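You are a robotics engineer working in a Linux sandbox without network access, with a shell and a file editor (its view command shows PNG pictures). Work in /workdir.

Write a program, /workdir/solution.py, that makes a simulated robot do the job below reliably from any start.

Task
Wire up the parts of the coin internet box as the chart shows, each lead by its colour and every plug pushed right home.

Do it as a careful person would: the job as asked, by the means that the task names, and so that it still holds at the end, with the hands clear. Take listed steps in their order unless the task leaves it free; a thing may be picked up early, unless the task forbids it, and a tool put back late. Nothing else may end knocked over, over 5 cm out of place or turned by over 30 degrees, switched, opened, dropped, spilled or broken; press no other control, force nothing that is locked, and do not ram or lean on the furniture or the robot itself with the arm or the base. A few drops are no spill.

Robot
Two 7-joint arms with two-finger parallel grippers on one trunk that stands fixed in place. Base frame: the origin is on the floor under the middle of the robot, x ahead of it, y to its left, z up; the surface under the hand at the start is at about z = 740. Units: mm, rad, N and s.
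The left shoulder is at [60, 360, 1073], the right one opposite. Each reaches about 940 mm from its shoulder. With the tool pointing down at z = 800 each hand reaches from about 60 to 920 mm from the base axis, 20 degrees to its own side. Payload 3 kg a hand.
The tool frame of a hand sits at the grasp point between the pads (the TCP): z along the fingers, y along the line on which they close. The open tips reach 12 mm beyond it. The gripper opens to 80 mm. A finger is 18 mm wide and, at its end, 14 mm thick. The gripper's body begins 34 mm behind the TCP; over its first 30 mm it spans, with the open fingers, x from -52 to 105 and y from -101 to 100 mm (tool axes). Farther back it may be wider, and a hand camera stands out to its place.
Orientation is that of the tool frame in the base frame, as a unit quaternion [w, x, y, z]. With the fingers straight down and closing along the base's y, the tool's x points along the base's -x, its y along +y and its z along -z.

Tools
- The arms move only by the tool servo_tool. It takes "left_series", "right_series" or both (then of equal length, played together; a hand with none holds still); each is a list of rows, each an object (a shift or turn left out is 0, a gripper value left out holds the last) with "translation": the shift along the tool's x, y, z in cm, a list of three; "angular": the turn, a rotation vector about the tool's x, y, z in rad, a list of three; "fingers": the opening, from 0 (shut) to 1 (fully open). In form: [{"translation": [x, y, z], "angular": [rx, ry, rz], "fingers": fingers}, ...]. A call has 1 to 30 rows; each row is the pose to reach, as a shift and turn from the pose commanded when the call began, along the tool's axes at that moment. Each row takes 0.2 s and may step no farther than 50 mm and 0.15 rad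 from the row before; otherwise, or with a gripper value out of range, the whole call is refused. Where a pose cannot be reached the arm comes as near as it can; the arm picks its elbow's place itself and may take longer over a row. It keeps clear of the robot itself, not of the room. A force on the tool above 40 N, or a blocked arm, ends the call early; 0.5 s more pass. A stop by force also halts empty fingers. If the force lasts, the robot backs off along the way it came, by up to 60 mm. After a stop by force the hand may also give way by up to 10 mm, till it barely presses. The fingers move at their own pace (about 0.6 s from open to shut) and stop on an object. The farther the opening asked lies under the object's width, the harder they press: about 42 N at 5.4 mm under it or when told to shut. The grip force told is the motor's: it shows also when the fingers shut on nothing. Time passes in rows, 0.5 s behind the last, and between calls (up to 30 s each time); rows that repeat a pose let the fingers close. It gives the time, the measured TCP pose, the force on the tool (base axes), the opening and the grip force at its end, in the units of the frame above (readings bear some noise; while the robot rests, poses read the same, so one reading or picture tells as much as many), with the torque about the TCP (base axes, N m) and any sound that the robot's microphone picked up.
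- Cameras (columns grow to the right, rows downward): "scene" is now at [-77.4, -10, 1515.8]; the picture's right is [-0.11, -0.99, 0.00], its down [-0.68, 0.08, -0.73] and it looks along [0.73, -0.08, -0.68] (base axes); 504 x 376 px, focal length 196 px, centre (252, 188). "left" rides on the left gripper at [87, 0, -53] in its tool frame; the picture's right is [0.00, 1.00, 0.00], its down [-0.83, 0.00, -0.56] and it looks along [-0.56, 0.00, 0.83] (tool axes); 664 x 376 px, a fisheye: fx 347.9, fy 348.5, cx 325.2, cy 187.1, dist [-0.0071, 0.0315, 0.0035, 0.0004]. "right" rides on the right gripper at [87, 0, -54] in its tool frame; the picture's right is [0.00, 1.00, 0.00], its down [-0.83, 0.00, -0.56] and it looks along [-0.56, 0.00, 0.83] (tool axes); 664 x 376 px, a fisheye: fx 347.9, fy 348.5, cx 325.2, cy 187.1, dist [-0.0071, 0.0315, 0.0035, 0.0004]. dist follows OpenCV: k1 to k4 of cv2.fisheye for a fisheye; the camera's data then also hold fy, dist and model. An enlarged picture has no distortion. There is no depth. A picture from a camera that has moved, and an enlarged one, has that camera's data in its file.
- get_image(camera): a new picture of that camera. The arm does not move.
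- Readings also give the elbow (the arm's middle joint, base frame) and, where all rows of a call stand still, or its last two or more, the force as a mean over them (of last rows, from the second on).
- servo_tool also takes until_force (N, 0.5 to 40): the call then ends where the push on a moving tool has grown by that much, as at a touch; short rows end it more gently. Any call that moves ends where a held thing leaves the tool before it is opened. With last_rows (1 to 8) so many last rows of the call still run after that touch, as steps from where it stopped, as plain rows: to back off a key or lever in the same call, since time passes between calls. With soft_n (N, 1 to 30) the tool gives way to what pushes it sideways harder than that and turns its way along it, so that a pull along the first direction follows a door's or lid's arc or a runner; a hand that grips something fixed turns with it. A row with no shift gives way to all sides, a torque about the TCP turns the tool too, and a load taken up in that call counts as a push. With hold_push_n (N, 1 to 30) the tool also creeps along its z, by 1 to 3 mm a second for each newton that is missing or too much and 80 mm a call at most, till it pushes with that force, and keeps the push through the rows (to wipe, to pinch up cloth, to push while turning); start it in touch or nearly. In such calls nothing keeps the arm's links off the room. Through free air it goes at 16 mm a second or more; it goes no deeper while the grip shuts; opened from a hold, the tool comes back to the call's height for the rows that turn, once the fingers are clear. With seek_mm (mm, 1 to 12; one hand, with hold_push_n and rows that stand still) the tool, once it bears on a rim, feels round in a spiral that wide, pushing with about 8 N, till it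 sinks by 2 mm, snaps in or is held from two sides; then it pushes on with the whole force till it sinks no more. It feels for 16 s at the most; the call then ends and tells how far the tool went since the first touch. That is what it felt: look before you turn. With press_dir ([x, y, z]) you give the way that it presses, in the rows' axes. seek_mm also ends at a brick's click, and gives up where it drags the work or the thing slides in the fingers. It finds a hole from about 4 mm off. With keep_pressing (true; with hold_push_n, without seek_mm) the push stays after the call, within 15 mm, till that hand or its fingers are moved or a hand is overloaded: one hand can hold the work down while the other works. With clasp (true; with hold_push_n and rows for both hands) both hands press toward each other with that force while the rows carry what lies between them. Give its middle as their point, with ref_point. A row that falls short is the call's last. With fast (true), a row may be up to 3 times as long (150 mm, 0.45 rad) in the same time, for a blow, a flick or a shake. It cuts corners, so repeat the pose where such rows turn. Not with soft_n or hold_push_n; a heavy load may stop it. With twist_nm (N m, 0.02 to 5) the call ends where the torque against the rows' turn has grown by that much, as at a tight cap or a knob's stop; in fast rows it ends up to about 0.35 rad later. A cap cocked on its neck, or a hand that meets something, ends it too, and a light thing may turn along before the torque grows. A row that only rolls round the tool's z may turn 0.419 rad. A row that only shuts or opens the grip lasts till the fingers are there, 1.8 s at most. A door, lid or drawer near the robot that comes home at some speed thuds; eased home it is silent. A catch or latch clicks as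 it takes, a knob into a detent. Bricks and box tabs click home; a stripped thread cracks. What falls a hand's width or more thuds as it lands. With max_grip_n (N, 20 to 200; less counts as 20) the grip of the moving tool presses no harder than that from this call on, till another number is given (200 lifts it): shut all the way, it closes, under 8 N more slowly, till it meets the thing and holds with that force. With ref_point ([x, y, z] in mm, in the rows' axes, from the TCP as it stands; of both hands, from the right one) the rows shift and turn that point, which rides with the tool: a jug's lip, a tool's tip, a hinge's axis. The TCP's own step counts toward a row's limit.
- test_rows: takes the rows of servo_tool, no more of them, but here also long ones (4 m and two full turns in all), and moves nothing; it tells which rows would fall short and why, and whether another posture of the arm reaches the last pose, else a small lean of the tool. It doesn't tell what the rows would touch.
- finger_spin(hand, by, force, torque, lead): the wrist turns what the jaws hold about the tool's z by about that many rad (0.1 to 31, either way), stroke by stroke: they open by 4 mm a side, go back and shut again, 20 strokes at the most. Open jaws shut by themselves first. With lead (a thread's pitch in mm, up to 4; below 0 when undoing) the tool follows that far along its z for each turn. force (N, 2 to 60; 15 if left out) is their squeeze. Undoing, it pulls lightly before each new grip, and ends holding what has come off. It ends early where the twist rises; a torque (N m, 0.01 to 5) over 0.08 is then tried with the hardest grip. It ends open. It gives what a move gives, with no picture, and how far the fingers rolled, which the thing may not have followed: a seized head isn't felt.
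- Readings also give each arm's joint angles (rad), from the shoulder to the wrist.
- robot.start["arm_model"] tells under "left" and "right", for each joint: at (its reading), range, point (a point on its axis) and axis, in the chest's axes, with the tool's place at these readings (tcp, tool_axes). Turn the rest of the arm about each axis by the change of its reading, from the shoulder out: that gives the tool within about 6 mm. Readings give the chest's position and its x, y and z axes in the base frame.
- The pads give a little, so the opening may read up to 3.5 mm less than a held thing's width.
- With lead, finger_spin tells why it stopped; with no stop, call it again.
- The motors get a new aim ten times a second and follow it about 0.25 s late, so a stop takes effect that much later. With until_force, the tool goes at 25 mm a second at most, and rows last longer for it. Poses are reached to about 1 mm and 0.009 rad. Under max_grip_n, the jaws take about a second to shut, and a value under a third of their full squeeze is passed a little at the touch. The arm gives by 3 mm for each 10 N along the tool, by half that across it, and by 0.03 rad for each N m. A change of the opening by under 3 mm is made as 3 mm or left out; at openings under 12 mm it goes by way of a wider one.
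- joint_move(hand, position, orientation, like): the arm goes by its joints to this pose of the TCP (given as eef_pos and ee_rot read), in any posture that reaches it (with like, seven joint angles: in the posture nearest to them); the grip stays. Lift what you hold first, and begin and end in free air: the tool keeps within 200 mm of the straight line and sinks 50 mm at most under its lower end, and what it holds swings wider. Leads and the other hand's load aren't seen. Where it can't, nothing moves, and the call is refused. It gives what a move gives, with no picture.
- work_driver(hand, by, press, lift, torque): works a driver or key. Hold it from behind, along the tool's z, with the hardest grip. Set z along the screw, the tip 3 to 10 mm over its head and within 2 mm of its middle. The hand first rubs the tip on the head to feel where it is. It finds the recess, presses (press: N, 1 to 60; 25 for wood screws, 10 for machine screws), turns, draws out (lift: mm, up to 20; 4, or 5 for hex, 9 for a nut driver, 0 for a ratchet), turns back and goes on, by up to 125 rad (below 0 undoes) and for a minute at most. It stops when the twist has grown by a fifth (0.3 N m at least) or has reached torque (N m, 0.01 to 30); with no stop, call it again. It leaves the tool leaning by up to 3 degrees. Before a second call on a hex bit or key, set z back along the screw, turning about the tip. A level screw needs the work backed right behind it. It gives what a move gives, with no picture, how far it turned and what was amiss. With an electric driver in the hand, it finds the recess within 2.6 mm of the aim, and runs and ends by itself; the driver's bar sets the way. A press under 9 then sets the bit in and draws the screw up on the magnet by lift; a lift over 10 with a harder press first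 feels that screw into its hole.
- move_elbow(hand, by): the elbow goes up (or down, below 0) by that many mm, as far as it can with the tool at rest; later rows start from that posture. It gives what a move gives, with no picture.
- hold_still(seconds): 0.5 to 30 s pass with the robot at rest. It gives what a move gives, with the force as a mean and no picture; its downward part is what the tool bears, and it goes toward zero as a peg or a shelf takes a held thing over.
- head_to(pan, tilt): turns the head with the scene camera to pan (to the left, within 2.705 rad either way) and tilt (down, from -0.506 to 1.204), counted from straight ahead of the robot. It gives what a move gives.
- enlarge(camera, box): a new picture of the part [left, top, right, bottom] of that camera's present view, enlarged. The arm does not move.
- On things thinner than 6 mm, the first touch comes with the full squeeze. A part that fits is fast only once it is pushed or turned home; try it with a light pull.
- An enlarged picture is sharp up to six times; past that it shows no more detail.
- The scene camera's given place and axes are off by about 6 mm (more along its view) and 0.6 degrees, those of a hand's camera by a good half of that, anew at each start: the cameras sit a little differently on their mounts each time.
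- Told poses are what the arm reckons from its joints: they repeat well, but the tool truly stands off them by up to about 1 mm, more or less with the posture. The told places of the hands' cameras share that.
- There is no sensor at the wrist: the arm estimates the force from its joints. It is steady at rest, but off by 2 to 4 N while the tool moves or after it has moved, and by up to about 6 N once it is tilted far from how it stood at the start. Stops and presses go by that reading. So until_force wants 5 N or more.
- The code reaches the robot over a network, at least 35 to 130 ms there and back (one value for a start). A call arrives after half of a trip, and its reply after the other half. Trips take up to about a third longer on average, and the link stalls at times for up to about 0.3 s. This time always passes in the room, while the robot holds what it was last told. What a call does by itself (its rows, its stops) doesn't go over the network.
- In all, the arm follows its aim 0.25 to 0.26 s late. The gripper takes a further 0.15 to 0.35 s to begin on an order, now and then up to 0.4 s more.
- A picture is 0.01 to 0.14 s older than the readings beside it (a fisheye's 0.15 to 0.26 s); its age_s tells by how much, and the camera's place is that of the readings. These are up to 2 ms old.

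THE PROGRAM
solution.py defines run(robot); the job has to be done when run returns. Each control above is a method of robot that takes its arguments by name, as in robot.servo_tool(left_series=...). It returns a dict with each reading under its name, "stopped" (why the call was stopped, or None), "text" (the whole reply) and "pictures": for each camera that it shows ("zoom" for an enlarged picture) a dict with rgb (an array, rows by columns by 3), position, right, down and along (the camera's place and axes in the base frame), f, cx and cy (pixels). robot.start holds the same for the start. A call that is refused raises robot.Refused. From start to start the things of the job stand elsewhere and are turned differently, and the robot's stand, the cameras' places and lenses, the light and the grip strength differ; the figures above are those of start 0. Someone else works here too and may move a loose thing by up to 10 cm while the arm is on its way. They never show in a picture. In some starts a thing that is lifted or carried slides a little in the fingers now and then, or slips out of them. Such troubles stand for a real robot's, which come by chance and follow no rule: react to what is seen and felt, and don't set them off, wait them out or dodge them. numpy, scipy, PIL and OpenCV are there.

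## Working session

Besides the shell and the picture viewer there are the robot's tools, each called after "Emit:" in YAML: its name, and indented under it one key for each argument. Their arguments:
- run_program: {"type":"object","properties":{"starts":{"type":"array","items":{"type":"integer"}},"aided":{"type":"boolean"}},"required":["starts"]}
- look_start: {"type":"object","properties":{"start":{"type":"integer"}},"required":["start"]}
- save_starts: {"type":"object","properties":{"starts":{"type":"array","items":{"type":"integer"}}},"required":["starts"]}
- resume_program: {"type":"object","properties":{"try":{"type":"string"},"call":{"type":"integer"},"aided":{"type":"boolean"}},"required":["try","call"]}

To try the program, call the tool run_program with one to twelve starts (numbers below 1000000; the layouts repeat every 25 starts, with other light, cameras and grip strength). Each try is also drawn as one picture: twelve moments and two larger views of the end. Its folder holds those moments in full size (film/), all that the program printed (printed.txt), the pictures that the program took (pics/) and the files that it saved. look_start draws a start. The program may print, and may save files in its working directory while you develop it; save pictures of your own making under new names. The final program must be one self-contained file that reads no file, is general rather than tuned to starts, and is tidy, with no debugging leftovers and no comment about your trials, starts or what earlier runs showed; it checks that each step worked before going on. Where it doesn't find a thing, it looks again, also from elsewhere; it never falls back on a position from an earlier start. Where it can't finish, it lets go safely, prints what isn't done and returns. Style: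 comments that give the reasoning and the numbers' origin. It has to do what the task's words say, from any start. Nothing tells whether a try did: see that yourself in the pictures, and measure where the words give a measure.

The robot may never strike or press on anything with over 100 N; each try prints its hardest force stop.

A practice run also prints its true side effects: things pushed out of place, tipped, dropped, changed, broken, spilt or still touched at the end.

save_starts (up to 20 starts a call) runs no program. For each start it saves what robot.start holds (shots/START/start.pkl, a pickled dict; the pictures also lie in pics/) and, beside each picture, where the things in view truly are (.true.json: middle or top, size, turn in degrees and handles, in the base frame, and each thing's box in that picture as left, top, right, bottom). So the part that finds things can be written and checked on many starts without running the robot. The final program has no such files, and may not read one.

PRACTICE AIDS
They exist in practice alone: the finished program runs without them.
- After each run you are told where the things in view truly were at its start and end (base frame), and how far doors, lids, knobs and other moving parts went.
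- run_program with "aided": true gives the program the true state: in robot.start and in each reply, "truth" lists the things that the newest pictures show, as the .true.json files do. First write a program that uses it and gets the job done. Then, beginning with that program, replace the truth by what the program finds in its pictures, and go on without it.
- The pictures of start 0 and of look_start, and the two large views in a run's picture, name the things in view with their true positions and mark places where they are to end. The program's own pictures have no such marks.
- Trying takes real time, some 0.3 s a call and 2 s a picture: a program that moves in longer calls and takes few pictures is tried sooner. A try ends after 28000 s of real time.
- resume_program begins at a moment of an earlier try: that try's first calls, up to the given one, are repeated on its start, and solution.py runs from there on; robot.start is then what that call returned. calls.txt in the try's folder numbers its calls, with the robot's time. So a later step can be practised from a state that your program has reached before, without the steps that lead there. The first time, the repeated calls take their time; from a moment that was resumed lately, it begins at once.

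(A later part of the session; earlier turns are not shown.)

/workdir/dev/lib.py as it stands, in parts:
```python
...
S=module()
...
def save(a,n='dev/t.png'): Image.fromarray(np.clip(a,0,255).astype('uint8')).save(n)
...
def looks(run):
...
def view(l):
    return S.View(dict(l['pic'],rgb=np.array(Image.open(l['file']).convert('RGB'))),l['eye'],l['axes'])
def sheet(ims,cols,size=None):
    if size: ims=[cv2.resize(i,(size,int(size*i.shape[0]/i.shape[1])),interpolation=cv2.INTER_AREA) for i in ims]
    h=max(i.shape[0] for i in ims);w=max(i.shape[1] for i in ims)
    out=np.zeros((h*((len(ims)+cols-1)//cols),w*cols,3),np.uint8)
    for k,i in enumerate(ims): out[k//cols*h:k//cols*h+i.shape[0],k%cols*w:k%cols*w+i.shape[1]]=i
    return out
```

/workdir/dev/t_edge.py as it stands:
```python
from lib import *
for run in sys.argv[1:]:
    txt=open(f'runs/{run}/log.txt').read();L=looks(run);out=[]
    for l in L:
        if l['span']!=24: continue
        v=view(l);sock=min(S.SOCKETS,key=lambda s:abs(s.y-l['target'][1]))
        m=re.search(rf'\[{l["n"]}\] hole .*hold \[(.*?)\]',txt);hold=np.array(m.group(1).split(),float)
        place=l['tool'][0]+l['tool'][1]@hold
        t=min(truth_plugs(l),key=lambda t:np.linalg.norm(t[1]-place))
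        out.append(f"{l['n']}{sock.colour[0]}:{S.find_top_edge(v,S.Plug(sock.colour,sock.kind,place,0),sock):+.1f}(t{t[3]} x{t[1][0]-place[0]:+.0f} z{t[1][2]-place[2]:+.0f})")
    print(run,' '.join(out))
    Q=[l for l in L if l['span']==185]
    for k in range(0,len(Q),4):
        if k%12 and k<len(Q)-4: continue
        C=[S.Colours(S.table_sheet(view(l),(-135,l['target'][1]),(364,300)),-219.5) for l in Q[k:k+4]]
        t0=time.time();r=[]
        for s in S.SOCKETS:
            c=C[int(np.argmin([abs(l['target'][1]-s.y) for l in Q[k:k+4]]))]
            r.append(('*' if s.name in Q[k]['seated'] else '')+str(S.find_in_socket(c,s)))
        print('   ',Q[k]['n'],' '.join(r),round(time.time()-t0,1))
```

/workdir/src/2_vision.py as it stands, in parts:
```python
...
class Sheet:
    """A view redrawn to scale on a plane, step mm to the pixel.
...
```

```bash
            top = np.r_[min(pose[0] - back, OPEN_X - 25), pose[1] + aside, 150, pose[3:]]
            arms.move({hand: [top]}, FULL_OPENING, until_force=SNAG)
            arms.move({hand: [np.r_[top[:2], HIGH, top[3:]]]})
            return
        except Setback as setback:
            print("Setback:", setback)
            pose = arms.pose(hand)
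            if pose[2] > 90 and arms.clearance(shifted(pose, z=-30), arms.opening(hand)) > 5:
                arms.feel(hand, shifted(pose, z=-30), SNAG, 4.0)  # slackens what is hooked
    raise Setback(f"the {hand} hand can't get clear")


def stand_over_table(arms, postures):
    """Brings both hands to their survey poses, undoing any twist that the arms have taken on."""
    for hand in HANDS:
        rise(arms, hand)
    try:
        arms.move({hand: [survey_pose(hand)] for hand in HANDS}, FULL_OPENING, rest=True)
        twisted = [hand for hand in postures if np.abs(arms.joints(hand) - postures[hand]).max() > 1.0]
    except Setback:
        twisted = list(postures)
    for hand in twisted:
        arms.take_posture(hand, survey_pose(hand), postures[hand])
    if twisted:
        arms.move({hand: [survey_pose(hand)] for hand in HANDS}, rest=True)


def wire_up(arms):
    arms.move({hand: [survey_pose(hand)] for hand in HANDS}, rest=True)
    postures, history, edge, idle = {hand: arms.joints(hand) for hand in HANDS}, [], None, 0
    while len(history) < MOST_STEPS and idle < 3:
        table = Table(arms, edge)
        if len(arms.seated) == len(SOCKETS):
            return
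        planner, edge = Planner(table, history), table.edge
        step = planner.choose()
        if step is None:
            idle += 1
        else:
            try:
                come_closer(arms, table, step)
                step = planner.revise(step)
                check_reach(arms, step)
                (plug_in if isinstance(step.goal, Socket) else relocate)(arms, step)
            except (Setback, arms.robot.Refused) as setback:
                print("Setback:", setback)
                with contextlib.suppress(Setback):
                    let_go(arms, step)
            history.append(step)
        stand_over_table(arms, postures)


def run(robot):
    arms = Arms(robot)
    try:
        calibrate(arms)
        wire_up(arms)
    except (Setback, robot.Refused) as setback:
        print("Stopped:", setback)
    undone = [socket.name for socket in SOCKETS if socket not in arms.seated]
    print("Not plugged in: " + ", ".join(undone) if undone else "All nine plugs are home.")
E
python3 - <<'E'
def sub(f,a,b):
    s=open(f).read(); assert s.count(a)==1,(f,a,s.count(a)); open(f,'w').write(s.replace(a,b))
sub('src/1_things.py','''import itertools
from collections import namedtuple
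''','''import contextlib
import itertools
from collections import Counter, namedtuple
''')
sub('src/1_things.py','''def seated(socket):
    """The plug as it sits in that socket."""
    return Plug(socket.colour, socket.kind, (HOME_X, socket.y, SOCKET_Z), 0.0)''','''def seated(socket, gap=0.0):
    """The plug as it sits in that socket."""
    return Plug(socket.colour, socket.kind, (HOME_X - gap, socket.y, SOCKET_Z), 0.0)''')
sub('src/1_things.py','''        self.place, self.heading = np.array(place, float), heading
''','''        self.place, self.heading = np.array(place, float), heading
        self.light = 0.0  # its brightness, as a log ratio to the wood
        self.covered = 0.0  # the share of it that lies under other leads
''')
sub('src/2_vision.py','''    plug.light = np.percentile(colours.light[window][body], 65) if body.any() else 0.0
    plug.covered = (filled - own)[body].mean() if body.any() else 0.0
''','''    if body.any():
        plug.light = np.percentile(colours.light[window][body], 65)
        plug.covered = (filled - own)[body].mean()
''')
sub('src/2_vision.py','seated(socket).place + (-gap, aside, 0)','seated(socket, gap).place + (0, aside, 0)')
sub('src/3_arms.py','''a plug was pushed at
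''','''a plug was pushed at
        self.latches = Counter()  # how often each has latched
''')
sub('src/3_arms.py','''+ 2 * rest''','''+ 3 * rest''')
sub('src/3_arms.py','''        yaw = wrapped(np.degrees(np.arctan2(-axes[0, 1], axes[1, 1])), -58 * SIDE[hand])
''','''        yaw = wrist_yaw(hand, np.degrees(np.arctan2(-axes[0, 1], axes[1, 1])))
''')
s=open('src/5_plan.py').read(); i=s.index('def wrist_yaw'); j=s.index('def way_down'); fn=s[i:j]; open('src/5_plan.py','w').write(s[:i]+s[j:])
sub('src/1_things.py','def box_skin',fn+'def box_skin')
s=open('src/9_dev.py').read()
s=s.replace("def run(robot):\n    try: _run","""_rev = Planner.revise
def _show(tag, s):
    print(tag, s.action, s.plug.colour, s.hand, s.plug.place[:2].round().tolist(), round(s.plug.heading), 'pose', s.pose.round().tolist(), 'o', round(s.opening), 'c', round(s.cost, 1), s.goal.name if isinstance(s.goal, Socket) else s.goal.round().tolist())
def _rev2(p, s):
    try: s = _rev(p, s)
    except Setback: _show('PLANNED', s); raise
    _show('STEP', s); return s
Planner.revise = _rev2
_aim = aim_at
def aim_at(arms, hand, plug, socket, hold):
    h = _aim(arms, hand, plug, socket, hold); n = pose_with(hold, seated(socket).place, 0.0, h[4])
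    print('hole', (h - n)[1:3].round(1), 'home', h[0].round(1), 'hold', hold.round(1)); return h
aim_at = aim_at
_fis = find_in_socket; _G = []
def find_in_socket(c, s):
    g = _fis(c, s); _G.append(f'{s.colour[0]}{s.y}:{g}'); return g
def run(robot):
    try: _run""").replace("aim_at = aim_at\n","")
s=s.replace("'MISSING' * (len(s.plugs) < len(s.open)))","'MISSING' * (len(s.plugs) < len(s.open)), '|', ' '.join(_G)); _G.clear()")
s=s.replace("            if name == 'test_rows':","            if 'short' in r['text'] and name != 'test_rows': print('   text:', r['text'][:300].replace('\\n', ' '))\n            if name == 'test_rows':")
s=s.replace("(r['stopped'] or '')[:110]","(r['stopped'] or '').replace('the force on the tool', 'F').replace('changed by as much as was asked', 'asked').split(';')[0][11:80]")
open('src/9_dev.py','w').write(s)
E
cat > dev/t_plan.py <<'E'
from lib import *
MM=pickle.load(open('dev/mount_eef.pkl','rb'))
class R: pass
def load(s):
    D=pickle.load(open(f'runs/013_start{s}/log.pkl','rb'));L=D['L'];O=np.array([790,D['y0'],740.])
    r=R();r.start=L[9]['read'];a=S.Arms(r);a.origin=O;a.fixtures=S.FIXTURES
    def view(l):
        h=l['cam'];m=MM[2*s+(h=='right')].copy();m[3:]=np.degrees(m[3:]/100)
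        return S.View(l['pic'],*S.camera_pose(np.array(l['read'][h+'_eef_pos'])-O,q2R(l['read'][h+'_ee_rot']),m))
    it=iter((10,9,13,12));a.look=lambda *k:view(L[next(it)])
    return S.Table(a)
def show(k): return 'NONE' if not k else (k.action,k.hand,round(k.cost,1),k.pose.round().tolist(),round(k.opening),k.goal.name if isinstance(k.goal,S.Socket) else k.goal.round().tolist())
if __name__=='__main__':
  for s in map(int,sys.argv[1:]):
    t0=time.time();T=load(s);t1=time.time();P=S.Planner(T,[]);st=P.choose();print(s,T.edge,round(t1-t0,1),round(time.time()-t1,1),st.plug.colour,show(st))
    for p in T.plugs:
        i=P.plug_in(p);f=None if i else P.fetch(p);k=i or f
        t0=time.time();g=P.tug(p)
        print('   ',p.colour,p.place.round()[:2],round(p.heading),len(T.cable_of(p))*6,show(k),'|',show(g),round(time.time()-t0,1))
E
./build.sh dev; python3 dev/t_plan.py 2 5 11 | sed 's/np.float64//g'
```

```text
1556 solution.py
2 -219.25 2.2 2.8 blue ('fetch', 'left', (0.4), [-83.0, 356.0, 23.0, -7.0, 25.0], 64, [-120.0, 360.0, 23.0, -22.0, 25.0])
    yellow [-155.  200.] 90 540 ('plug in', 'right', (0.0), [-155.0, 196.0, 17.0, 90.0, 25.0], 31, 'TIMER NET') | ('tug', 'left', (0.6), [-155.0, 158.0, 13.0, -90.0, 0.0], 24, [-160.0, 113.0, 16.0, -94.0, 0.0]) 0.1
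    yellow [-152. -391.] -89 540 ('plug in', 'right', (0.1), [-152.0, -387.0, 17.0, -89.0, 25.0], 31, 'MODEM LAN') | ('tug', 'right', (0.7), [-153.0, -349.0, 13.0, -89.0, 0.0], 24, [-150.0, -304.0, 16.0, -92.0, 0.0]) 0.1
    red [ -13. -188.] 86 264 NONE | NONE 0.3
    red [ -43. -497.] -94 270 ('fetch', 'right', (0.6), [-44.0, -497.0, 23.0, -4.0, 25.0], 64, [-120.0, -497.0, 23.0, 22.0, 25.0]) | NONE 0.3
    blue [-83. 356.] 83 288 ('fetch', 'left', (0.4), [-83.0, 356.0, 23.0, -7.0, 25.0], 64, [-120.0, 360.0, 23.0, -22.0, 25.0]) | ('tug', 'left', (3.8), [-110.0, 181.0, 13.0, 64.0, 0.0], 24, [-190.0, 91.0, 16.0, 67.0, 0.0]) 0.1
    blue [-124.   27.] -96 288 ('plug in', 'left', (1.8), [-124.0, 34.0, 20.0, -96.0, 28.0], 31, 'TIMER ANT') | ('tug', 'left', (0.8), [-117.0, 68.0, 13.0, -96.0, 0.0], 24, [-120.0, -22.0, 16.0, -146.0, 0.0]) 0.1
    grey [-81.  72.] -94 282 ('fetch', 'left', (1.4), [-82.0, 72.0, 23.0, -4.0, 25.0], 64, [-176.0, 82.0, 23.0, 22.0, 25.0]) | NONE 0.3
    white [-124.  -77.] 108 258 ('plug in', 'right', (0.5), [-122.0, -84.0, 18.0, 108.0, 28.0], 28, 'TIMER 5V') | ('tug', 'right', (0.6), [-114.0, -118.0, 13.0, 105.0, 0.0], 24, [-150.0, -148.0, 16.0, 55.0, 0.0]) 0.1
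    white [ -18. -370.] -73 270 ('fetch', 'right', (4.9), [-22.0, -372.0, 24.0, 3.0, 33.0], 64, [-124.0, -332.0, 24.0, 8.0, 33.0]) | NONE 0.4
5 -220.0 1.5 1.9 white ('fetch', 'right', (0.3), [-98.0, -337.0, 23.0, -15.0, 25.0], 64, [-120.0, -317.0, 23.0, 22.0, 25.0])
    yellow [-56. 125.] 98 540 ('fetch', 'left', (0.6), [-56.0, 125.0, 23.0, 8.0, 25.0], 64, [-120.0, 124.0, 23.0, -22.0, 25.0]) | NONE 0.4
    yellow [ -41. -466.] -89 540 ('fetch', 'right', (0.7), [-41.0, -466.0, 23.0, 1.0, 25.0], 64, [-120.0, -466.0, 23.0, 22.0, 25.0]) | NONE 0.4
    red [-134.  -98.] 86 264 ('fetch', 'left', (1.0), [-134.0, -98.0, 23.0, -4.0, 25.0], 64, [-120.0, -148.0, 23.0, -22.0, 25.0]) | ('tug', 'right', (0.6), [-140.0, -140.0, 13.0, 83.0, 0.0], 24, [-140.0, -200.0, 16.0, 87.0, 0.0]) 0.1
    red [-157. -408.] -95 270 ('plug in', 'right', (0.5), [-156.0, -404.0, 17.0, -95.0, 25.0], 28, 'MODEM 12V') | ('tug', 'right', (0.6), [-150.0, -367.0, 13.0, 85.0, 0.0], 24, [-170.0, -322.0, 16.0, 104.0, 0.0]) 0.1
    blue [-170.  -99.] -137 288 ('plug in', 'left', (1.3), [-167.0, -96.0, 19.0, -137.0, 25.0], 31, 'TIMER ANT') | ('tug', 'left', (1.0), [-132.0, -64.0, 13.0, -123.0, 0.0], 24, [-140.0, 26.0, 16.0, -96.0, 0.0]) 0.1
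    blue [-23. 170.] 94 294 ('fetch', 'left', (1.6), [-25.0, 170.0, 24.0, 4.0, 33.0], 64, [-122.0, 171.0, 24.0, -22.0, 33.0]) | ('tug', 'left', (5.8), [-59.0, 8.0, 13.0, 9.0, 0.0], 24, [-190.0, -202.0, 16.0, 39.0, 0.0]) 0.3
    grey [-100.   23.] -89 288 ('plug in', 'left', (0.8), [-101.0, 30.0, 18.0, -77.0, 28.0], 34, 'TIMER COIN') | NONE 0.4
    white [-18. -34.] 74 270 ('fetch', 'left', (4.7), [-24.0, -33.0, 24.0, -9.0, 35.0], 64, [-157.0, -26.0, 24.0, -15.0, 35.0]) | NONE 0.3
    white [ -98. -337.] -105 270 ('fetch', 'right', (0.3), [-98.0, -337.0, 23.0, -15.0, 25.0], 64, [-120.0, -317.0, 23.0, 22.0, 25.0]) | NONE 0.4
11 -219.75 2.0 3.2 yellow ('fetch', 'right', (0.8), [-86.0, -450.0, 23.0, -2.0, 25.0], 64, [-120.0, -450.0, 23.0, 22.0, 25.0])
    yellow [-85. 138.] 107 540 ('fetch', 'left', (1.4), [-85.0, 138.0, 23.0, 17.0, 25.0], 64, [-120.0, 134.0, 23.0, -22.0, 25.0]) | NONE 0.9
    yellow [ -86. -450.] -92 540 ('fetch', 'right', (0.8), [-86.0, -450.0, 23.0, -2.0, 25.0], 64, [-120.0, -450.0, 23.0, 22.0, 25.0]) | ('tug', 'right', (5.2), [-87.0, -259.0, 13.0, 58.0, 0.0], 24, [-190.0, -199.0, 16.0, 90.0, 0.0]) 0.5
    red [ -30. -229.] 79 198 ('fetch', 'right', (1.1), [-31.0, -229.0, 24.0, -11.0, 29.0], 64, [-121.0, -227.0, 24.0, -22.0, 29.0]) | NONE 0.5
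    red [ -87. -534.] -101 60 ('plug in', 'right', (0.0), [-86.0, -530.0, 17.0, -101.0, 25.0], 28, 'MODEM 12V') | ('tug', 'right', (0.8), [-76.0, -494.0, 13.0, -101.0, 0.0], 24, [-170.0, -494.0, 16.0, -51.0, 0.0]) 0.0
    blue [-110.  393.] 102 282 ('plug in', 'left', (1.5), [-108.0, 383.0, 18.0, 102.0, 31.0], 31, 'ANTENNA LAN') | ('tug', 'left', (0.6), [-101.0, 352.0, 13.0, -78.0, 0.0], 24, [-150.0, 322.0, 16.0, -128.0, 0.0]) 0.1
    blue [-29.  73.] -78 282 ('fetch', 'left', (1.2), [-30.0, 72.0, 24.0, 12.0, 29.0], 64, [-137.0, 75.0, 24.0, 22.0, 29.0]) | NONE 0.5
    grey [-76.  51.] -97 288 ('fetch', 'left', (0.9), [-76.0, 51.0, 23.0, -7.0, 25.0], 64, [-120.0, 51.0, 23.0, 22.0, 25.0]) | NONE 0.4
    white [-191.  -10.] 96 264 ('plug in', 'right', (0.0), [-191.0, -13.0, 17.0, 96.0, 25.0], 28, 'TIMER 5V') | ('tug', 'left', (0.7), [-190.0, -51.0, 13.0, -87.0, 0.0], 24, [-120.0, -66.0, 16.0, -37.0, 0.0]) 0.2
    white [-154. -320.] -84 270 ('plug in', 'right', (0.2), [-155.0, -316.0, 17.0, -84.0, 25.0], 33, 'POWER UNIT 5V') | ('tug', 'right', (0.8), [-156.0, -278.0, 13.0, -85.0, 0.0], 24, [-160.0, -233.0, 16.0, -87.0, 0.0]) 0.2
```

```bash
cd /workdir
cat > dev/brief.sh <<'E'
#!/bin/bash
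# brief.sh RUN : one line per step
for d in /workdir/runs/$1_start*; do echo "== $(basename $d) steps $(grep -c 'STEP' $d/log.txt) $(tail -1 $d/log.txt)"; grep -E 'Setback|MISSING|Stopped|PLANNED|Not plugged|All nine|Error|text:|STEP (tug|press)|limit' $d/log.txt | cut -c1-${2:-170}; done
E
chmod +x dev/brief.sh
```

```text
(no output)
```

Emit:
run_program:
  starts: [0,2,3,4,5,11,23,24]
  aided: true

```text
start 0: the program ran to its end; ended at 662 s after 305 calls; force stops 0; side effects: none; picture: runs/015_start0/film.png
truly, at the start (base frame, mm): blue lead middle [683.0, 119.0, 743.0]; blue plug middle [681.0, 287.0, 746.0], turned 1.0 degrees; blue plug middle [685.0, -48.0, 746.0], turned -179.0 degrees; yellow lead middle [625.0, -140.0, 742.0]; yellow plug middle [634.0, 157.0, 746.0], turned -2.0 degrees; yellow plug middle [615.0, -438.0, 746.0], turned 178.0 degrees; white lead middle [761.0, -274.0, 743.0]; white plug middle [749.0, -120.0, 746.0], turned 9.0 degrees; white plug middle [766.0, -429.0, 746.0], turned -177.0 degrees; red lead middle [734.0, -385.0, 743.0]; red plug middle [752.0, -230.0, 746.0], turned -6.0 degrees; red plug middle [713.0, -539.0, 746.0], turned 172.0 degrees; grey lead middle [738.0, 184.0, 746.0]; grey plug middle [748.0, 28.0, 746.0], turned 180.0 degrees
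truly, at the end (base frame, mm): blue lead middle [693.0, 84.0, 770.0]; blue plug middle [777.0, 165.0, 783.0], turned -90.0 degrees; blue plug middle [777.0, 11.0, 783.0], turned -90.0 degrees; yellow lead middle [677.0, -260.0, 758.0]; yellow plug middle [777.0, -41.0, 783.0], turned -89.0 degrees; yellow plug middle [777.0, -430.0, 783.0], turned -91.0 degrees; white lead middle [712.0, -176.0, 767.0]; white plug middle [776.0, -93.0, 783.0], turned 151.0 degrees; white plug middle [775.0, -197.0, 783.0], turned -89.0 degrees; red lead middle [715.0, -280.0, 774.0]; red plug middle [775.0, -253.0, 782.0], turned -91.0 degrees; red plug middle [776.0, -370.0, 783.0], turned -91.0 degrees; grey lead middle [733.0, 177.0, 758.0]; grey plug middle [778.0, 63.0, 783.0], turned -90.0 degrees

start 2: the program ran to its end; ended at 687 s after 336 calls; force stops 0; side effects: none; picture: runs/015_start2/film.png
truly, at the start (base frame, mm): blue lead middle [685.0, 176.0, 743.0]; blue plug middle [706.0, 342.0, 746.0], turned -7.0 degrees; blue plug middle [665.0, 10.0, 746.0], turned 173.0 degrees; yellow lead middle [636.0, -111.0, 742.0]; yellow plug middle [634.0, 187.0, 746.0], turned 0.0 degrees; yellow plug middle [638.0, -408.0, 746.0], turned -180.0 degrees; white lead middle [718.0, -240.0, 743.0]; white plug middle [666.0, -93.0, 746.0], turned 18.0 degrees; white plug middle [772.0, -386.0, 747.0], turned -160.0 degrees; red lead middle [761.0, -358.0, 743.0]; red plug middle [778.0, -204.0, 746.0], turned -5.0 degrees; red plug middle [747.0, -513.0, 746.0], turned 176.0 degrees; grey lead middle [723.0, 208.0, 746.0]; grey plug middle [708.0, 55.0, 746.0], turned 175.0 degrees
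truly, at the end (base frame, mm): blue lead middle [693.0, 83.0, 769.0]; blue plug middle [777.0, 165.0, 783.0], turned -90.0 degrees; blue plug middle [777.0, 11.0, 783.0], turned -90.0 degrees; yellow lead middle [656.0, -238.0, 755.0]; yellow plug middle [777.0, -41.0, 783.0], turned -89.0 degrees; yellow plug middle [777.0, -430.0, 783.0], turned -90.0 degrees; white lead middle [693.0, -149.0, 771.0]; white plug middle [776.0, -93.0, 783.0], turned -90.0 degrees; white plug middle [775.0, -197.0, 783.0], turned -90.0 degrees; red lead middle [718.0, -283.0, 767.0]; red plug middle [776.0, -370.0, 783.0], turned -90.0 degrees; red plug middle [776.0, -253.0, 783.0], turned -89.0 degrees; grey lead middle [734.0, 179.0, 760.0]; grey plug middle [778.0, 63.0, 783.0], turned -90.0 degrees

start 3: the program ran to its end; ended at 578 s after 288 calls; force stops 0; side effects: none; picture: runs/015_start3/film.png
truly, at the start (base frame, mm): blue lead middle [657.0, 154.0, 743.0]; blue plug middle [637.0, 321.0, 746.0], turned 7.0 degrees; blue plug middle [676.0, -12.0, 746.0], turned -173.0 degrees; yellow lead middle [628.0, -108.0, 742.0]; yellow plug middle [648.0, 188.0, 746.0], turned -4.0 degrees; yellow plug middle [608.0, -405.0, 746.0], turned 176.0 degrees; white lead middle [719.0, -158.0, 743.0]; white plug middle [724.0, -3.0, 746.0], turned -3.0 degrees; white plug middle [713.0, -313.0, 746.0], turned 176.0 degrees; red lead middle [691.0, -276.0, 743.0]; red plug middle [647.0, -127.0, 746.0], turned 17.0 degrees; red plug middle [742.0, -423.0, 746.0], turned -160.0 degrees; grey lead middle [727.0, 256.0, 746.0]; grey plug middle [743.0, 111.0, 746.0], turned -178.0 degrees
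truly, at the end (base frame, mm): blue lead middle [693.0, 133.0, 771.0]; blue plug middle [777.0, 215.0, 783.0], turned -90.0 degrees; blue plug middle [777.0, 61.0, 784.0], turned -90.0 degrees; yellow lead middle [657.0, -188.0, 756.0]; yellow plug middle [777.0, 9.0, 783.0], turned -89.0 degrees; yellow plug middle [777.0, -380.0, 783.0], turned -90.0 degrees; white lead middle [697.0, -111.0, 779.0]; white plug middle [776.0, -43.0, 783.0], turned -90.0 degrees; white plug middle [775.0, -147.0, 783.0], turned -88.0 degrees; red lead middle [694.0, -268.0, 771.0]; red plug middle [776.0, -203.0, 783.0], turned -90.0 degrees; red plug middle [776.0, -320.0, 783.0], turned -90.0 degrees; grey lead middle [732.0, 227.0, 756.0]; grey plug middle [778.0, 113.0, 782.0], turned -90.0 degrees

start 4: the program ran to its end; ended at 662 s after 325 calls; force stops 0; side effects: none; picture: runs/015_start4/film.png
truly, at the start (base frame, mm): blue lead middle [769.0, 56.0, 743.0]; blue plug middle [766.0, 224.0, 746.0], turned 1.0 degrees; blue plug middle [771.0, -111.0, 746.0], turned -179.0 degrees; yellow lead middle [601.0, -225.0, 742.0]; yellow plug middle [600.0, 72.0, 746.0], turned 0.0 degrees; yellow plug middle [602.0, -523.0, 746.0], turned -180.0 degrees; white lead middle [722.0, -354.0, 743.0]; white plug middle [682.0, -203.0, 746.0], turned 14.0 degrees; white plug middle [762.0, -504.0, 746.0], turned -166.0 degrees; red lead middle [644.0, -446.0, 743.0]; red plug middle [651.0, -290.0, 746.0], turned -3.0 degrees; red plug middle [637.0, -601.0, 746.0], turned 177.0 degrees; grey lead middle [737.0, 53.0, 746.0]; grey plug middle [712.0, -109.0, 746.0], turned -178.0 degrees
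truly, at the end (base frame, mm): blue lead middle [693.0, -16.0, 768.0]; blue plug middle [777.0, 65.0, 783.0], turned -90.0 degrees; blue plug middle [777.0, -89.0, 782.0], turned -90.0 degrees; yellow lead middle [657.0, -338.0, 756.0]; yellow plug middle [777.0, -141.0, 783.0], turned -90.0 degrees; yellow plug middle [777.0, -530.0, 783.0], turned -90.0 degrees; white lead middle [711.0, -276.0, 764.0]; white plug middle [776.0, -193.0, 783.0], turned 173.0 degrees; white plug middle [775.0, -297.0, 783.0], turned -89.0 degrees; red lead middle [706.0, -396.0, 764.0]; red plug middle [776.0, -353.0, 783.0], turned -89.0 degrees; red plug middle [776.0, -470.0, 783.0], turned -90.0 degrees; grey lead middle [729.0, 68.0, 756.0]; grey plug middle [778.0, -37.0, 783.0], turned -90.0 degrees

start 5: the program ran to its end; ended at 667 s after 312 calls; force stops 0; side effects: piso blue lead is still touched; picture: runs/015_start5/film.png
truly, at the start (base frame, mm): blue lead middle [727.0, 55.0, 744.0]; blue plug middle [767.0, 206.0, 746.0], turned 6.0 degrees; blue plug middle [619.0, -68.0, 746.0], turned 132.0 degrees; yellow lead middle [748.0, -134.0, 743.0]; yellow plug middle [735.0, 162.0, 746.0], turned 8.0 degrees; yellow plug middle [750.0, -431.0, 746.0], turned -180.0 degrees; white lead middle [733.0, -150.0, 744.0]; white plug middle [772.0, 0.0, 747.0], turned -18.0 degrees; white plug middle [693.0, -300.0, 746.0], turned 164.0 degrees; red lead middle [645.0, -216.0, 743.0]; red plug middle [656.0, -61.0, 746.0], turned -5.0 degrees; red plug middle [633.0, -372.0, 746.0], turned 175.0 degrees; grey lead middle [725.0, 214.0, 746.0]; grey plug middle [690.0, 54.0, 746.0], turned 180.0 degrees
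truly, at the end (base frame, mm): blue lead middle [696.0, 137.0, 803.0]; blue plug middle [777.0, 214.0, 784.0], turned -88.0 degrees; blue plug middle [777.0, 62.0, 784.0], turned -92.0 degrees; yellow lead middle [698.0, -132.0, 764.0]; yellow plug middle [659.0, 148.0, 746.0], turned 4.0 degrees; yellow plug middle [777.0, -379.0, 783.0], turned -91.0 degrees; white lead middle [704.0, -119.0, 772.0]; white plug middle [775.0, -43.0, 783.0], turned -89.0 degrees; white plug middle [775.0, -147.0, 783.0], turned -89.0 degrees; red lead middle [695.0, -268.0, 767.0]; red plug middle [776.0, -203.0, 783.0], turned -90.0 degrees; red plug middle [776.0, -320.0, 783.0], turned -90.0 degrees; grey lead middle [723.0, 216.0, 746.0]; grey plug middle [704.0, 57.0, 746.0], turned -168.0 degrees

start 11: the program ran to its end; ended at 808 s after 398 calls; force stops 0; side effects: none; picture: runs/015_start11/film.png
truly, at the start (base frame, mm): blue lead middle [721.0, 216.0, 743.0]; blue plug middle [680.0, 378.0, 746.0], turned 15.0 degrees; blue plug middle [762.0, 54.0, 746.0], turned -168.0 degrees; yellow lead middle [718.0, -169.0, 744.0]; yellow plug middle [705.0, 125.0, 748.0], turned 17.0 degrees; yellow plug middle [704.0, -466.0, 746.0], turned 177.0 degrees; white lead middle [617.0, -178.0, 743.0]; white plug middle [599.0, -24.0, 746.0], turned 6.0 degrees; white plug middle [636.0, -333.0, 746.0], turned -174.0 degrees; red lead middle [732.0, -396.0, 743.0]; red plug middle [761.0, -243.0, 746.0], turned -11.0 degrees; red plug middle [703.0, -549.0, 746.0], turned 169.0 degrees; grey lead middle [726.0, 189.0, 747.0]; grey plug middle [715.0, 33.0, 746.0], turned 173.0 degrees
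truly, at the end (base frame, mm): blue lead middle [700.0, 94.0, 762.0]; blue plug middle [777.0, 165.0, 783.0], turned -91.0 degrees; blue plug middle [777.0, 11.0, 783.0], turned -90.0 degrees; yellow lead middle [657.0, -239.0, 755.0]; yellow plug middle [777.0, -41.0, 783.0], turned -90.0 degrees; yellow plug middle [777.0, -430.0, 783.0], turned -90.0 degrees; white lead middle [693.0, -150.0, 771.0]; white plug middle [776.0, -93.0, 783.0], turned -90.0 degrees; white plug middle [775.0, -197.0, 783.0], turned -90.0 degrees; red lead middle [694.0, -318.0, 770.0]; red plug middle [776.0, -253.0, 783.0], turned -90.0 degrees; red plug middle [776.0, -370.0, 783.0], turned -90.0 degrees; grey lead middle [733.0, 177.0, 757.0]; grey plug middle [778.0, 63.0, 783.0], turned -90.0 degrees

start 23: the program ran to its end; ended at 819 s after 397 calls; force stops 2, the hardest at 41 N; side effects: none; picture: runs/015_start23/film.png
truly, at the start (base frame, mm): blue lead middle [684.0, 105.0, 743.0]; blue plug middle [679.0, 273.0, 746.0], turned 2.0 degrees; blue plug middle [688.0, -62.0, 746.0], turned -178.0 degrees; yellow lead middle [710.0, -294.0, 742.0]; yellow plug middle [751.0, 1.0, 746.0], turned -8.0 degrees; yellow plug middle [670.0, -589.0, 746.0], turned 172.0 degrees; white lead middle [768.0, -236.0, 743.0]; white plug middle [773.0, -80.0, 746.0], turned -2.0 degrees; white plug middle [764.0, -391.0, 746.0], turned 178.0 degrees; red lead middle [721.0, -325.0, 743.0]; red plug middle [749.0, -172.0, 746.0], turned -11.0 degrees; red plug middle [692.0, -478.0, 746.0], turned 169.0 degrees; grey lead middle [715.0, 197.0, 746.0]; grey plug middle [690.0, 43.0, 746.0], turned -178.0 degrees
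truly, at the end (base frame, mm): blue lead middle [692.0, 83.0, 772.0]; blue plug middle [777.0, 165.0, 783.0], turned -89.0 degrees; blue plug middle [776.0, 11.0, 784.0], turned -91.0 degrees; yellow lead middle [657.0, -240.0, 756.0]; yellow plug middle [777.0, -41.0, 783.0], turned -89.0 degrees; yellow plug middle [777.0, -430.0, 783.0], turned -90.0 degrees; white lead middle [747.0, -114.0, 793.0]; white plug middle [775.0, -93.0, 782.0], turned -165.0 degrees; white plug middle [775.0, -196.0, 783.0], turned -93.0 degrees; red lead middle [694.0, -318.0, 771.0]; red plug middle [776.0, -253.0, 783.0], turned -90.0 degrees; red plug middle [776.0, -370.0, 783.0], turned -90.0 degrees; grey lead middle [733.0, 178.0, 759.0]; grey plug middle [778.0, 63.0, 783.0], turned -90.0 degrees

start 24: the program ran to its end; ended at 861 s after 426 calls; force stops 0; side effects: none; picture: runs/015_start24/film.png
truly, at the start (base frame, mm): blue lead middle [623.0, 129.0, 746.0]; blue plug middle [658.0, 292.0, 746.0], turned -9.0 degrees; blue plug middle [551.0, -15.0, 727.0], turned 134.0 degrees; yellow lead middle [617.0, -210.0, 742.0]; yellow plug middle [596.0, 86.0, 746.0], turned 3.0 degrees; yellow plug middle [637.0, -507.0, 746.0], turned -176.0 degrees; white lead middle [720.0, -232.0, 743.0]; white plug middle [714.0, -76.0, 746.0], turned 2.0 degrees; white plug middle [726.0, -387.0, 746.0], turned -178.0 degrees; red lead middle [700.0, -346.0, 743.0]; red plug middle [669.0, -194.0, 746.0], turned 11.0 degrees; red plug middle [731.0, -499.0, 746.0], turned -169.0 degrees; grey lead middle [736.0, 196.0, 746.0]; grey plug middle [749.0, 46.0, 746.0], turned 175.0 degrees
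truly, at the end (base frame, mm): blue lead middle [696.0, 80.0, 766.0]; blue plug middle [777.0, 165.0, 783.0], turned -90.0 degrees; blue plug middle [777.0, 11.0, 783.0], turned -90.0 degrees; yellow lead middle [668.0, -220.0, 754.0]; yellow plug middle [777.0, -41.0, 783.0], turned -91.0 degrees; yellow plug middle [777.0, -430.0, 783.0], turned -90.0 degrees; white lead middle [697.0, -156.0, 769.0]; white plug middle [776.0, -93.0, 783.0], turned -90.0 degrees; white plug middle [775.0, -197.0, 783.0], turned -90.0 degrees; red lead middle [699.0, -327.0, 770.0]; red plug middle [776.0, -253.0, 783.0], turned -90.0 degrees; red plug middle [776.0, -370.0, 783.0], turned -90.0 degrees; grey lead middle [733.0, 177.0, 758.0]; grey plug middle [778.0, 63.0, 783.0], turned -90.0 degrees
```

```bash
cd /workdir; dev/brief.sh 015
```

```text
== 015_start0 steps 13 [305] real 1188
[243] STEP tug blue left [-110.0, -26.0] -45 pose [-135.0, 7.0, 13.0, -55.0, 0.0] o 24 c 0.6 [-140.0, 67.0, 16.0, -81.0, 0.0]
[305] All nine plugs are home.
== 015_start11 steps 17 [398] real 1454
[207] STEP press red right [-18.0, -355.0] 0 pose [-22.0, -355.0, 54.0, 0.0, 25.0] o 24 c 3.0 MODEM 12V
[235] STEP press red right [-18.0, -355.0] 0 pose [-22.0, -355.0, 54.0, 0.0, 25.0] o 24 c 6.0 MODEM 12V
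[360] STEP tug yellow left [-107.0, 106.0] 73 pose [-125.0, 49.0, 13.0, 52.0, 0.0] o 24 c 2.3 [-130.0, -56.0, 16.0, 58.0, 0.0]
[398] All nine plugs are home.
== 015_start2 steps 14 [336] real 1219
[96] PLANNED fetch red right [-16.0, -219.0] 67 pose [-22.0, -217.0, 24.0, -8.0, 35.0] o 64 c 5.4 [-125.0, -216.0, 24.0, -8.0, 35.0]
[96] Setback: from near by, the red lead can't be gripped as planned
[104] STEP tug red right [-16.0, -219.0] 69 pose [-98.0, -374.0, 13.0, 45.0, 0.0] o 24 c 4.7 [-170.0, -599.0, 16.0, 68.0, 0.0]
[124] TABLE b(-125,32|-87|1.2) b(-111,362|79|1.1) g(-124,132|-84|1.0) r(-115,-430|65|1.0) wU(-118,-323|-70|1.1) w(-121,-22|78|1.0) y(-151,-391|-90|1.1) y(-155,201|90|1.2)
[336] All nine plugs are home.
== 015_start23 steps 16 [397] real 1652
[98] STEP tug white right [-31.0, -91.0] 52 pose [-91.0, -186.0, 13.0, 36.0, 0.0] o 24 c 3.7 [-170.0, -381.0, 16.0, 40.0, 0.0]
[161] STEP press white right [-19.0, -78.0] 0 pose [-23.0, -78.0, 54.0, 0.0, 25.0] o 24 c 3.0 TIMER 5V
[169]    . servo r 28 {'until_force': 36.0} [-21.9, -77.6, 57.1] F [-2.1, 0.1, 5.5] o 11.2  row 17 (right hand): F passed its limit at 41 N (the readings are fro t 341.9 
[316] STEP press white right [-24.0, -78.0] 0 pose [-28.0, -78.0, 54.0, 0.0, 25.0] o 24 c 6.0 TIMER 5V
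[324]    . servo r 30 {'until_force': 36.0} [-25.9, -77.9, 54.8] F [-4.2, -0.5, 4.4] o 10.8  row 16 (right hand): F passed its limit at 40 N (the readings are fro t 681.7
[397] All nine plugs are home.
== 015_start24 steps 20 [426] real 1541
[21] TABLE b(-132,305|79|1.1) g(-42,63|-95|0.9) r(-58,-482|-79|1.0) r(-120,-178|101|1.0) wU(-63,-372|-87|1.1) w(-77,-63|91|0.9) y(-153,-490|-85|1.0) y(-194,98|92|1.1) MIS
[39] TABLE b(-131,304|80|1.1) g(-41,63|-95|0.9) r(-58,-483|-79|1.0) r(-120,-178|101|1.0) wU(-64,-358|-79|1.1) w(-120,-54|87|0.9) y(-153,-490|-85|1.0) y(-193,99|93|1.1) MI
[57] TABLE b(-131,305|80|1.1) g(-41,63|-94|0.9) r(-58,-484|-79|1.0) r(-122,-179|99|1.0) wU(-118,-364|-89|1.1) w(-120,-56|96|0.9) y(-153,-490|-85|1.0) y(-193,98|93|1.1) MI
[75] TABLE b(-131,305|80|1.1) g(-41,63|-95|0.9) r(-120,-439|-75|1.0) r(-122,-137|100|1.0) wU(-124,-363|-93|1.1) w(-120,-54|94|0.9) y(-153,-490|-86|1.0) y(-194,98|93|1.1) 
[93] TABLE b(-131,305|80|1.2) g(-116,64|-113|0.9) r(-120,-439|-75|1.0) r(-122,-138|99|1.0) wU(-124,-363|-93|1.1) w(-120,-54|94|0.9) y(-154,-490|-86|1.0) y(-193,98|92|1.1)
[96] STEP tug blue left [-220.0, 21.0] 0 pose [-188.0, 71.0, 13.0, -90.0, 0.0] o 24 c 3.0 [-120.0, 251.0, 16.0, -88.0, 0.0]
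[215] Setback: the grip on the blue plug reads 12.2 mm
[254] Setback: the grip on the blue plug reads 12.4 mm
[270] Setback: the grip on the blue plug reads 18.4 mm
[286] Setback: the grip on the blue plug reads 18.6 mm
[344] STEP tug blue left [-170.0, -78.0] -121 pose [-138.0, -8.0, 13.0, -92.0, 0.0] o 24 c 1.5 [-160.0, 82.0, 16.0, -89.0, 0.0]
[387] STEP tug red right [-130.0, -121.0] 88 pose [-119.0, -233.0, 13.0, 97.0, 0.0] o 24 c 2.4 [-110.0, -353.0, 16.0, 96.0, 0.0]
[426] All nine plugs are home.
== 015_start3 steps 12 [288] real 1015
[288] All nine plugs are home.
== 015_start4 steps 16 [325] real 1185
[79] Setback: the blue lead is out of the right arm's reach
[88] Setback: the blue lead is out of the right arm's reach
[192] Setback: the right hand's way is not clear
[201] Setback: the right hand's way is not clear
[325] All nine plugs are home.
== 015_start5 steps 14 [312] real 1370
[103] STEP tug blue left [-30.0, 172.0] 59 pose [-132.0, 15.0, 13.0, 49.0, 0.0] o 24 c 6.2 [-130.0, -75.0, 16.0, 69.0, 0.0]
[106] Setback: the fingers landed on something by the blue lead
[140] STEP tug blue left [-29.0, 171.0] 60 pose [-84.0, 59.0, 13.0, 32.0, 0.0] o 24 c 10.8 [-190.0, 299.0, 16.0, -18.0, 0.0]
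[143] Setback: the fingers landed on something by the blue lead
[277] Setback: stopped in row 7 (left hand): the force on the tool changed by as much as was asked; the commanded pose now lies on the row's line, as far along as the too
[297] Setback: stopped in row 17 (right hand): the force on the tool changed by as much as was asked; the commanded pose now lies on the row's line, as far along as the t
[303] Setback: stopped in row 2 (right hand): the force on the tool changed by as much as was asked; the commanded pose now lies on the row's line, as far along as the to
[305] Setback: stopped in row 1 (right hand): the force on the tool changed by as much as was asked; the commanded pose now lies on the row's line, as far along as the to
[307] Setback: stopped in row 1 (right hand): the force on the tool changed by as much as was asked; the commanded pose now lies on the row's line, as far along as the to
[309] Setback: stopped in row 1 (right hand): the force on the tool changed by as much as was asked; the commanded pose now lies on the row's line, as far along as the to
[311] Setback: stopped in row 1 (right hand): the force on the tool changed by as much as was asked; the commanded pose now lies on the row's line, as far along as the to
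[312] Stopped: the right hand can't get clear
[312] Not plugged in: TIMER COIN, TIMER NET
```

```bash
cd /workdir
grep -E 'STEP' runs/015_start5/log.txt | cut -c1-130; sed -n '/^\[271\]/,$p' runs/015_start5/log.txt | grep -v Setback | cut -c1-150 | sed 's/until_force/uf/; s/servo //'
cat > dev/mosaic.py <<'E'
from lib import *
# mosaic.py RUN n1 n2 ... : the survey nearest before each call number, rectified
def mosaic(L,n):
    Q=[l for l in L if l['span']==185 and l['n']<=n and l['eye'][2]>430][-4:]
    out=None
    for l in Q:
        sh=S.Sheet(view(l),np.array([-105,-90,6.]),(0,-1,0),(-1,0,0),(1060,290),0.8)
        w=np.where(sh.seen,1/(1+np.abs(sh.points[...,1]-l['target'][1])),0)
        if out is None: out,W=sh.rgb.copy(),w
        else: out[w>W]=sh.rgb[w>W];W=np.maximum(W,w)
    out=np.clip(out*120/np.median(out[...,0]),0,255).astype('uint8');cv2.putText(out,f'{Q[0]["run"]} {Q[-1]["n"]}',(5,350),0,.7,(255,255,0),2);return out
if __name__=='__main__':
    ims=[]
    for a in sys.argv[1:]:
        if 'start' in a: L=looks(a)
        else: ims.append(mosaic(L,int(a)))
    save(sheet(ims,1 if len(ims)<4 else 2,None if len(ims)<4 else 900))
E
python3 dev/mosaic.py 015_start5 22 103 140 215 270 292
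```

```text
[24] STEP fetch white right [-96.0, -336.0] -105 pose [-97.0, -336.0, 23.0, -15.0, 25.0] o 64 c 0.2 [-120.0, -326.0, 23.0, 22.0, 2
[42] STEP fetch yellow left [-54.0, 120.0] 98 pose [-54.0, 120.0, 23.0, 8.0, 25.0] o 64 c 0.6 [-120.0, 124.0, 23.0, -22.0, 25.0]
[60] STEP fetch yellow right [-40.0, -456.0] -86 pose [-40.0, -456.0, 23.0, 4.0, 25.0] o 64 c 0.7 [-120.0, -466.0, 23.0, 22.0, 25.
[80] STEP plug in white right [-120.0, -346.0] -92 pose [-120.0, -343.0, 19.0, -92.0, 25.0] o 33 c 2.2 POWER UNIT 5V
[103] STEP tug blue left [-30.0, 172.0] 59 pose [-132.0, 15.0, 13.0, 49.0, 0.0] o 24 c 6.2 [-130.0, -75.0, 16.0, 69.0, 0.0]
[117] STEP plug in red right [-155.0, -408.0] -94 pose [-155.0, -404.0, 17.0, -94.0, 25.0] o 20 c 1.0 MODEM 12V
[140] STEP tug blue left [-29.0, 171.0] 60 pose [-84.0, 59.0, 13.0, 32.0, 0.0] o 24 c 10.8 [-190.0, 299.0, 16.0, -18.0, 0.0]
[154] STEP plug in red right [-143.0, -124.0] 86 pose [-143.0, -128.0, 19.0, 86.0, 25.0] o 20 c 3.0 POWER UNIT 12V
[178] STEP plug in white right [-96.0, -32.0] 61 pose [-98.0, -36.0, 19.0, 61.0, 25.0] o 28 c 1.7 TIMER 5V
[201] STEP plug in blue left [-186.0, -119.0] -113 pose [-185.0, -115.0, 17.0, -113.0, 25.0] o 31 c 0.0 TIMER ANT
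[225] STEP plug in yellow right [-118.0, -435.0] -86 pose [-118.0, -431.0, 17.0, -86.0, 25.0] o 31 c 0.0 MODEM LAN
[248] STEP plug in blue left [-30.0, 186.0] 39 pose [-38.0, 181.0, 18.0, 15.0, 31.0] o 43 c 2.6 ANTENNA LAN
[272] STEP fetch yellow left [-134.0, 119.0] 100 pose [-135.0, 119.0, 23.0, 10.0, 25.0] o 64 c 12.3 [-160.0, 114.0, 23.0, -22.0, 2
[292] STEP plug in yellow right [-134.0, 119.0] 103 pose [-132.0, 109.0, 20.0, 103.0, 31.0] o 31 c 13.3 TIMER NET
[271]    . l 7  [-105.9, 119.6, 232.9] F [0.9, -0.9, 1.1] o 79.9   t 573.7 J [0.1, 1.3, 0.3]
[272] STEP fetch yellow left [-134.0, 119.0] 100 pose [-135.0, 119.0, 23.0, 10.0, 25.0] o 64 c 12.3 [-160.0, 114.0, 23.0, -22.0, 25.0]
[274]    . l 11  [-134.9, 118.5, 38.9] F [0.5, -0.8, 0.4] o 64.0   t 577.0 J [-0.7, 0.0, 1.2]
[275]    . l 8 {'uf': 7.0} [-134.3, 119.0, 23.3] F [-0.2, -1.5, 0.8] o 64.0   t 579.2 J [-0.7, 0.0, 1.2]
[276]    . l 1 {'max_grip_n': 20} [-134.5, 118.3, 25.7] F [1.3, -2.1, 3.6] o 27.1   t 581.7 J [-0.7, 0.0, 1.2]
[277]    . l 8 {'uf': 12.0} [-147.2, 117.7, 52.0] F [7.5, -2.3, -1.5] o 27.1  row 7 (left hand): F asked t 584.3 J [-0.7, -0.1, 1.0]
[278]    . l 3 {'uf': 18.0} [-137.7, 118.0, 37.8] F [-0.4, -0.9, 1.0] o 27.1   t 586.1 J [-0.6, 0.0, 1.2]
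[279]    . l 8 {'uf': 7.0} [-136.4, 117.8, 25.5] F [0.2, -0.5, -0.8] o 27.1  row 8 (left hand): F asked t 588.6 J [-0.6, 0.0, 1.2]
[280]    . l 1 {'max_grip_n': 200} [-136.6, 118.9, 25.4] F [0.4, -1.6, 0.4] o 64.0   t 589.8 J [-0.6, 0.0, 1.2]
[281]    . l 1 {'max_grip_n': 200} [-136.6, 118.9, 25.4] F [0.4, -1.5, 0.4] o 64.0   t 590.7 J [-0.6, 0.0, 1.2]
[282]    . l 4 {'uf': 12.0} [-146.6, 118.9, 79.5] F [0.2, -1.9, -1.1] o 64.0   t 593.7 J [-0.6, 0.1, 1.1]
[283]    . l 2 {'uf': 12.0} [-156.4, 119.0, 149.6] F [0.6, -0.9, -1.1] o 79.9   t 597.2 J [-0.6, 0.2, 1.1]
[284]    . l 2  [-156.5, 118.9, 214.5] F [0.4, -1.6, -0.8] o 79.9   t 598.2 J [-0.5, 0.3, 1.0]
[285]    . ll 9  [-127.1, 174.2, 399.8] F [-0.2, -1.2, -1.4] o 79.9   t 600.6 J [0.1, 1.8, 0.2]
[289] TABLE g(-96,24|-82|0.7) y(-133,118|101|0.9)  | b180:2.0 b26:1.0 w-78:0.0 w-182:1.0 r-238:0.5 r-355:0.5 y-415:-0.5
[290]    . l 6  [-231.0, 392.5, 399.9] F [0.9, -1.2, -0.9] o 79.9   t 606.5 J [-0.0, 1.7, -0.1]
[291]    . r 15  [-164.7, 114.7, 230.6] F [-0.7, -0.3, -1.5] o 79.9   t 610.2 J [0.6, 1.2, 0.5]
[292] STEP plug in yellow right [-134.0, 119.0] 103 pose [-132.0, 109.0, 20.0, 103.0, 31.0] o 31 c 13.3 TIMER NET
[294]    . r 20  [-130.3, 109.0, 34.3] F [-0.3, -2.2, 0.5] o 30.7   t 615.4 J [0.9, 0.8, -1.7]
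[295]    . r 8 {'uf': 7.0} [-130.0, 109.1, 21.5] F [1.2, -0.6, 5.0] o 31.0   t 617.6 J [0.9, 0.8, -1.7]
[296]    . r 1 {'max_grip_n': 200} [-129.4, 109.4, 21.3] F [1.4, -2.4, 2.5] o 13.9   t 619.8 J [0.9, 0.8, -1.8]
[297]    . r 24 {'uf': 12.0} [-101.7, 2.3, 81.0] F [0.2, 5.4, -1.0] o 13.9  row 17 (right hand): F asked t 628.2 J [1.0, 0.2, -0.3]
[298]    . r 14 {'uf': 18.0} [-131.3, 106.5, 34.3] F [-0.6, -1.5, -0.1] o 13.9   t 635.5 J [0.9, 0.8, -1.7]
[299]    . r 8 {'uf': 7.0} [-131.0, 106.9, 21.5] F [0.5, -1.0, 2.5] o 13.9   t 637.8 J [0.9, 0.8, -1.7]
[300]    . r 1 {'max_grip_n': 200} [-131.2, 107.8, 20.7] F [0.4, -0.4, -1.4] o 30.7   t 638.9 J [0.9, 0.8, -1.7]
[301]    . r 1 {'max_grip_n': 200} [-131.3, 107.8, 20.5] F [0.6, -0.4, -1.3] o 30.7   t 639.7 J [0.9, 0.8, -1.7]
[302]    . r 4 {'uf': 12.0} [-141.3, 107.5, 78.9] F [-0.1, -0.3, -1.0] o 30.7   t 642.8 J [0.9, 0.8, -1.7]
[303]    . r 2 {'uf': 12.0} [-148.7, 107.3, 129.8] F [3.0, 0.3, -6.1] o 79.9  row 2 (right hand): F asked t 646.1 J [0.8, 0.9, -1.7]
[304]    . r 8 {'uf': 12.0} [-148.5, 107.9, 101.4] F [1.0, -2.2, -1.5] o 79.9   t 648.4 J [0.9, 0.8, -1.7]
[305]    . r 2 {'uf': 12.0} [-148.7, 107.1, 131.4] F [3.3, 0.8, -6.1] o 79.9  row 1 (right hand): F asked t 650.8 J [0.8, 0.9, -1.7]
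[306]    . r 8 {'uf': 12.0} [-147.9, 108.2, 104.3] F [-0.5, -1.1, -0.3] o 79.9   t 653.1 J [0.8, 0.8, -1.7]
[307]    . r 2 {'uf': 12.0} [-158.9, 118.8, 123.1] F [2.6, -4.1, -4.6] o 79.9  row 1 (right hand): F asked t 655.5 J [0.8, 0.8, -1.7]
[308]    . r 8 {'uf': 12.0} [-159.0, 120.8, 94.6] F [-1.1, -1.9, 0.0] o 79.9   t 657.7 J [0.8, 0.8, -1.7]
[309]    . r 2 {'uf': 12.0} [-169.2, 106.5, 115.9] F [4.5, 0.8, -4.3] o 79.9  row 1 (right hand): F asked t 660.1 J [0.8, 0.8, -1.7]
[310]    . r 8 {'uf': 12.0} [-170.0, 108.7, 88.8] F [0.2, -0.7, -0.4] o 79.9   t 662.3 J [0.8, 0.7, -1.7]
[311]    . r 2 {'uf': 12.0} [-182.2, 106.3, 101.5] F [5.0, 0.6, -4.3] o 79.9  row 1 (right hand): F asked t 664.3 J [0.8, 0.7, -1.7]
[312]    . r 8 {'uf': 12.0} [-183.4, 108.2, 73.6] F [-0.1, -1.2, -2.9] o 79.9   t 666.6 J [0.8, 0.7, -1.8]
[312] Stopped: the right hand can't get clear
[312] Not plugged in: TIMER COIN, TIMER NET
[312] real 1370
```

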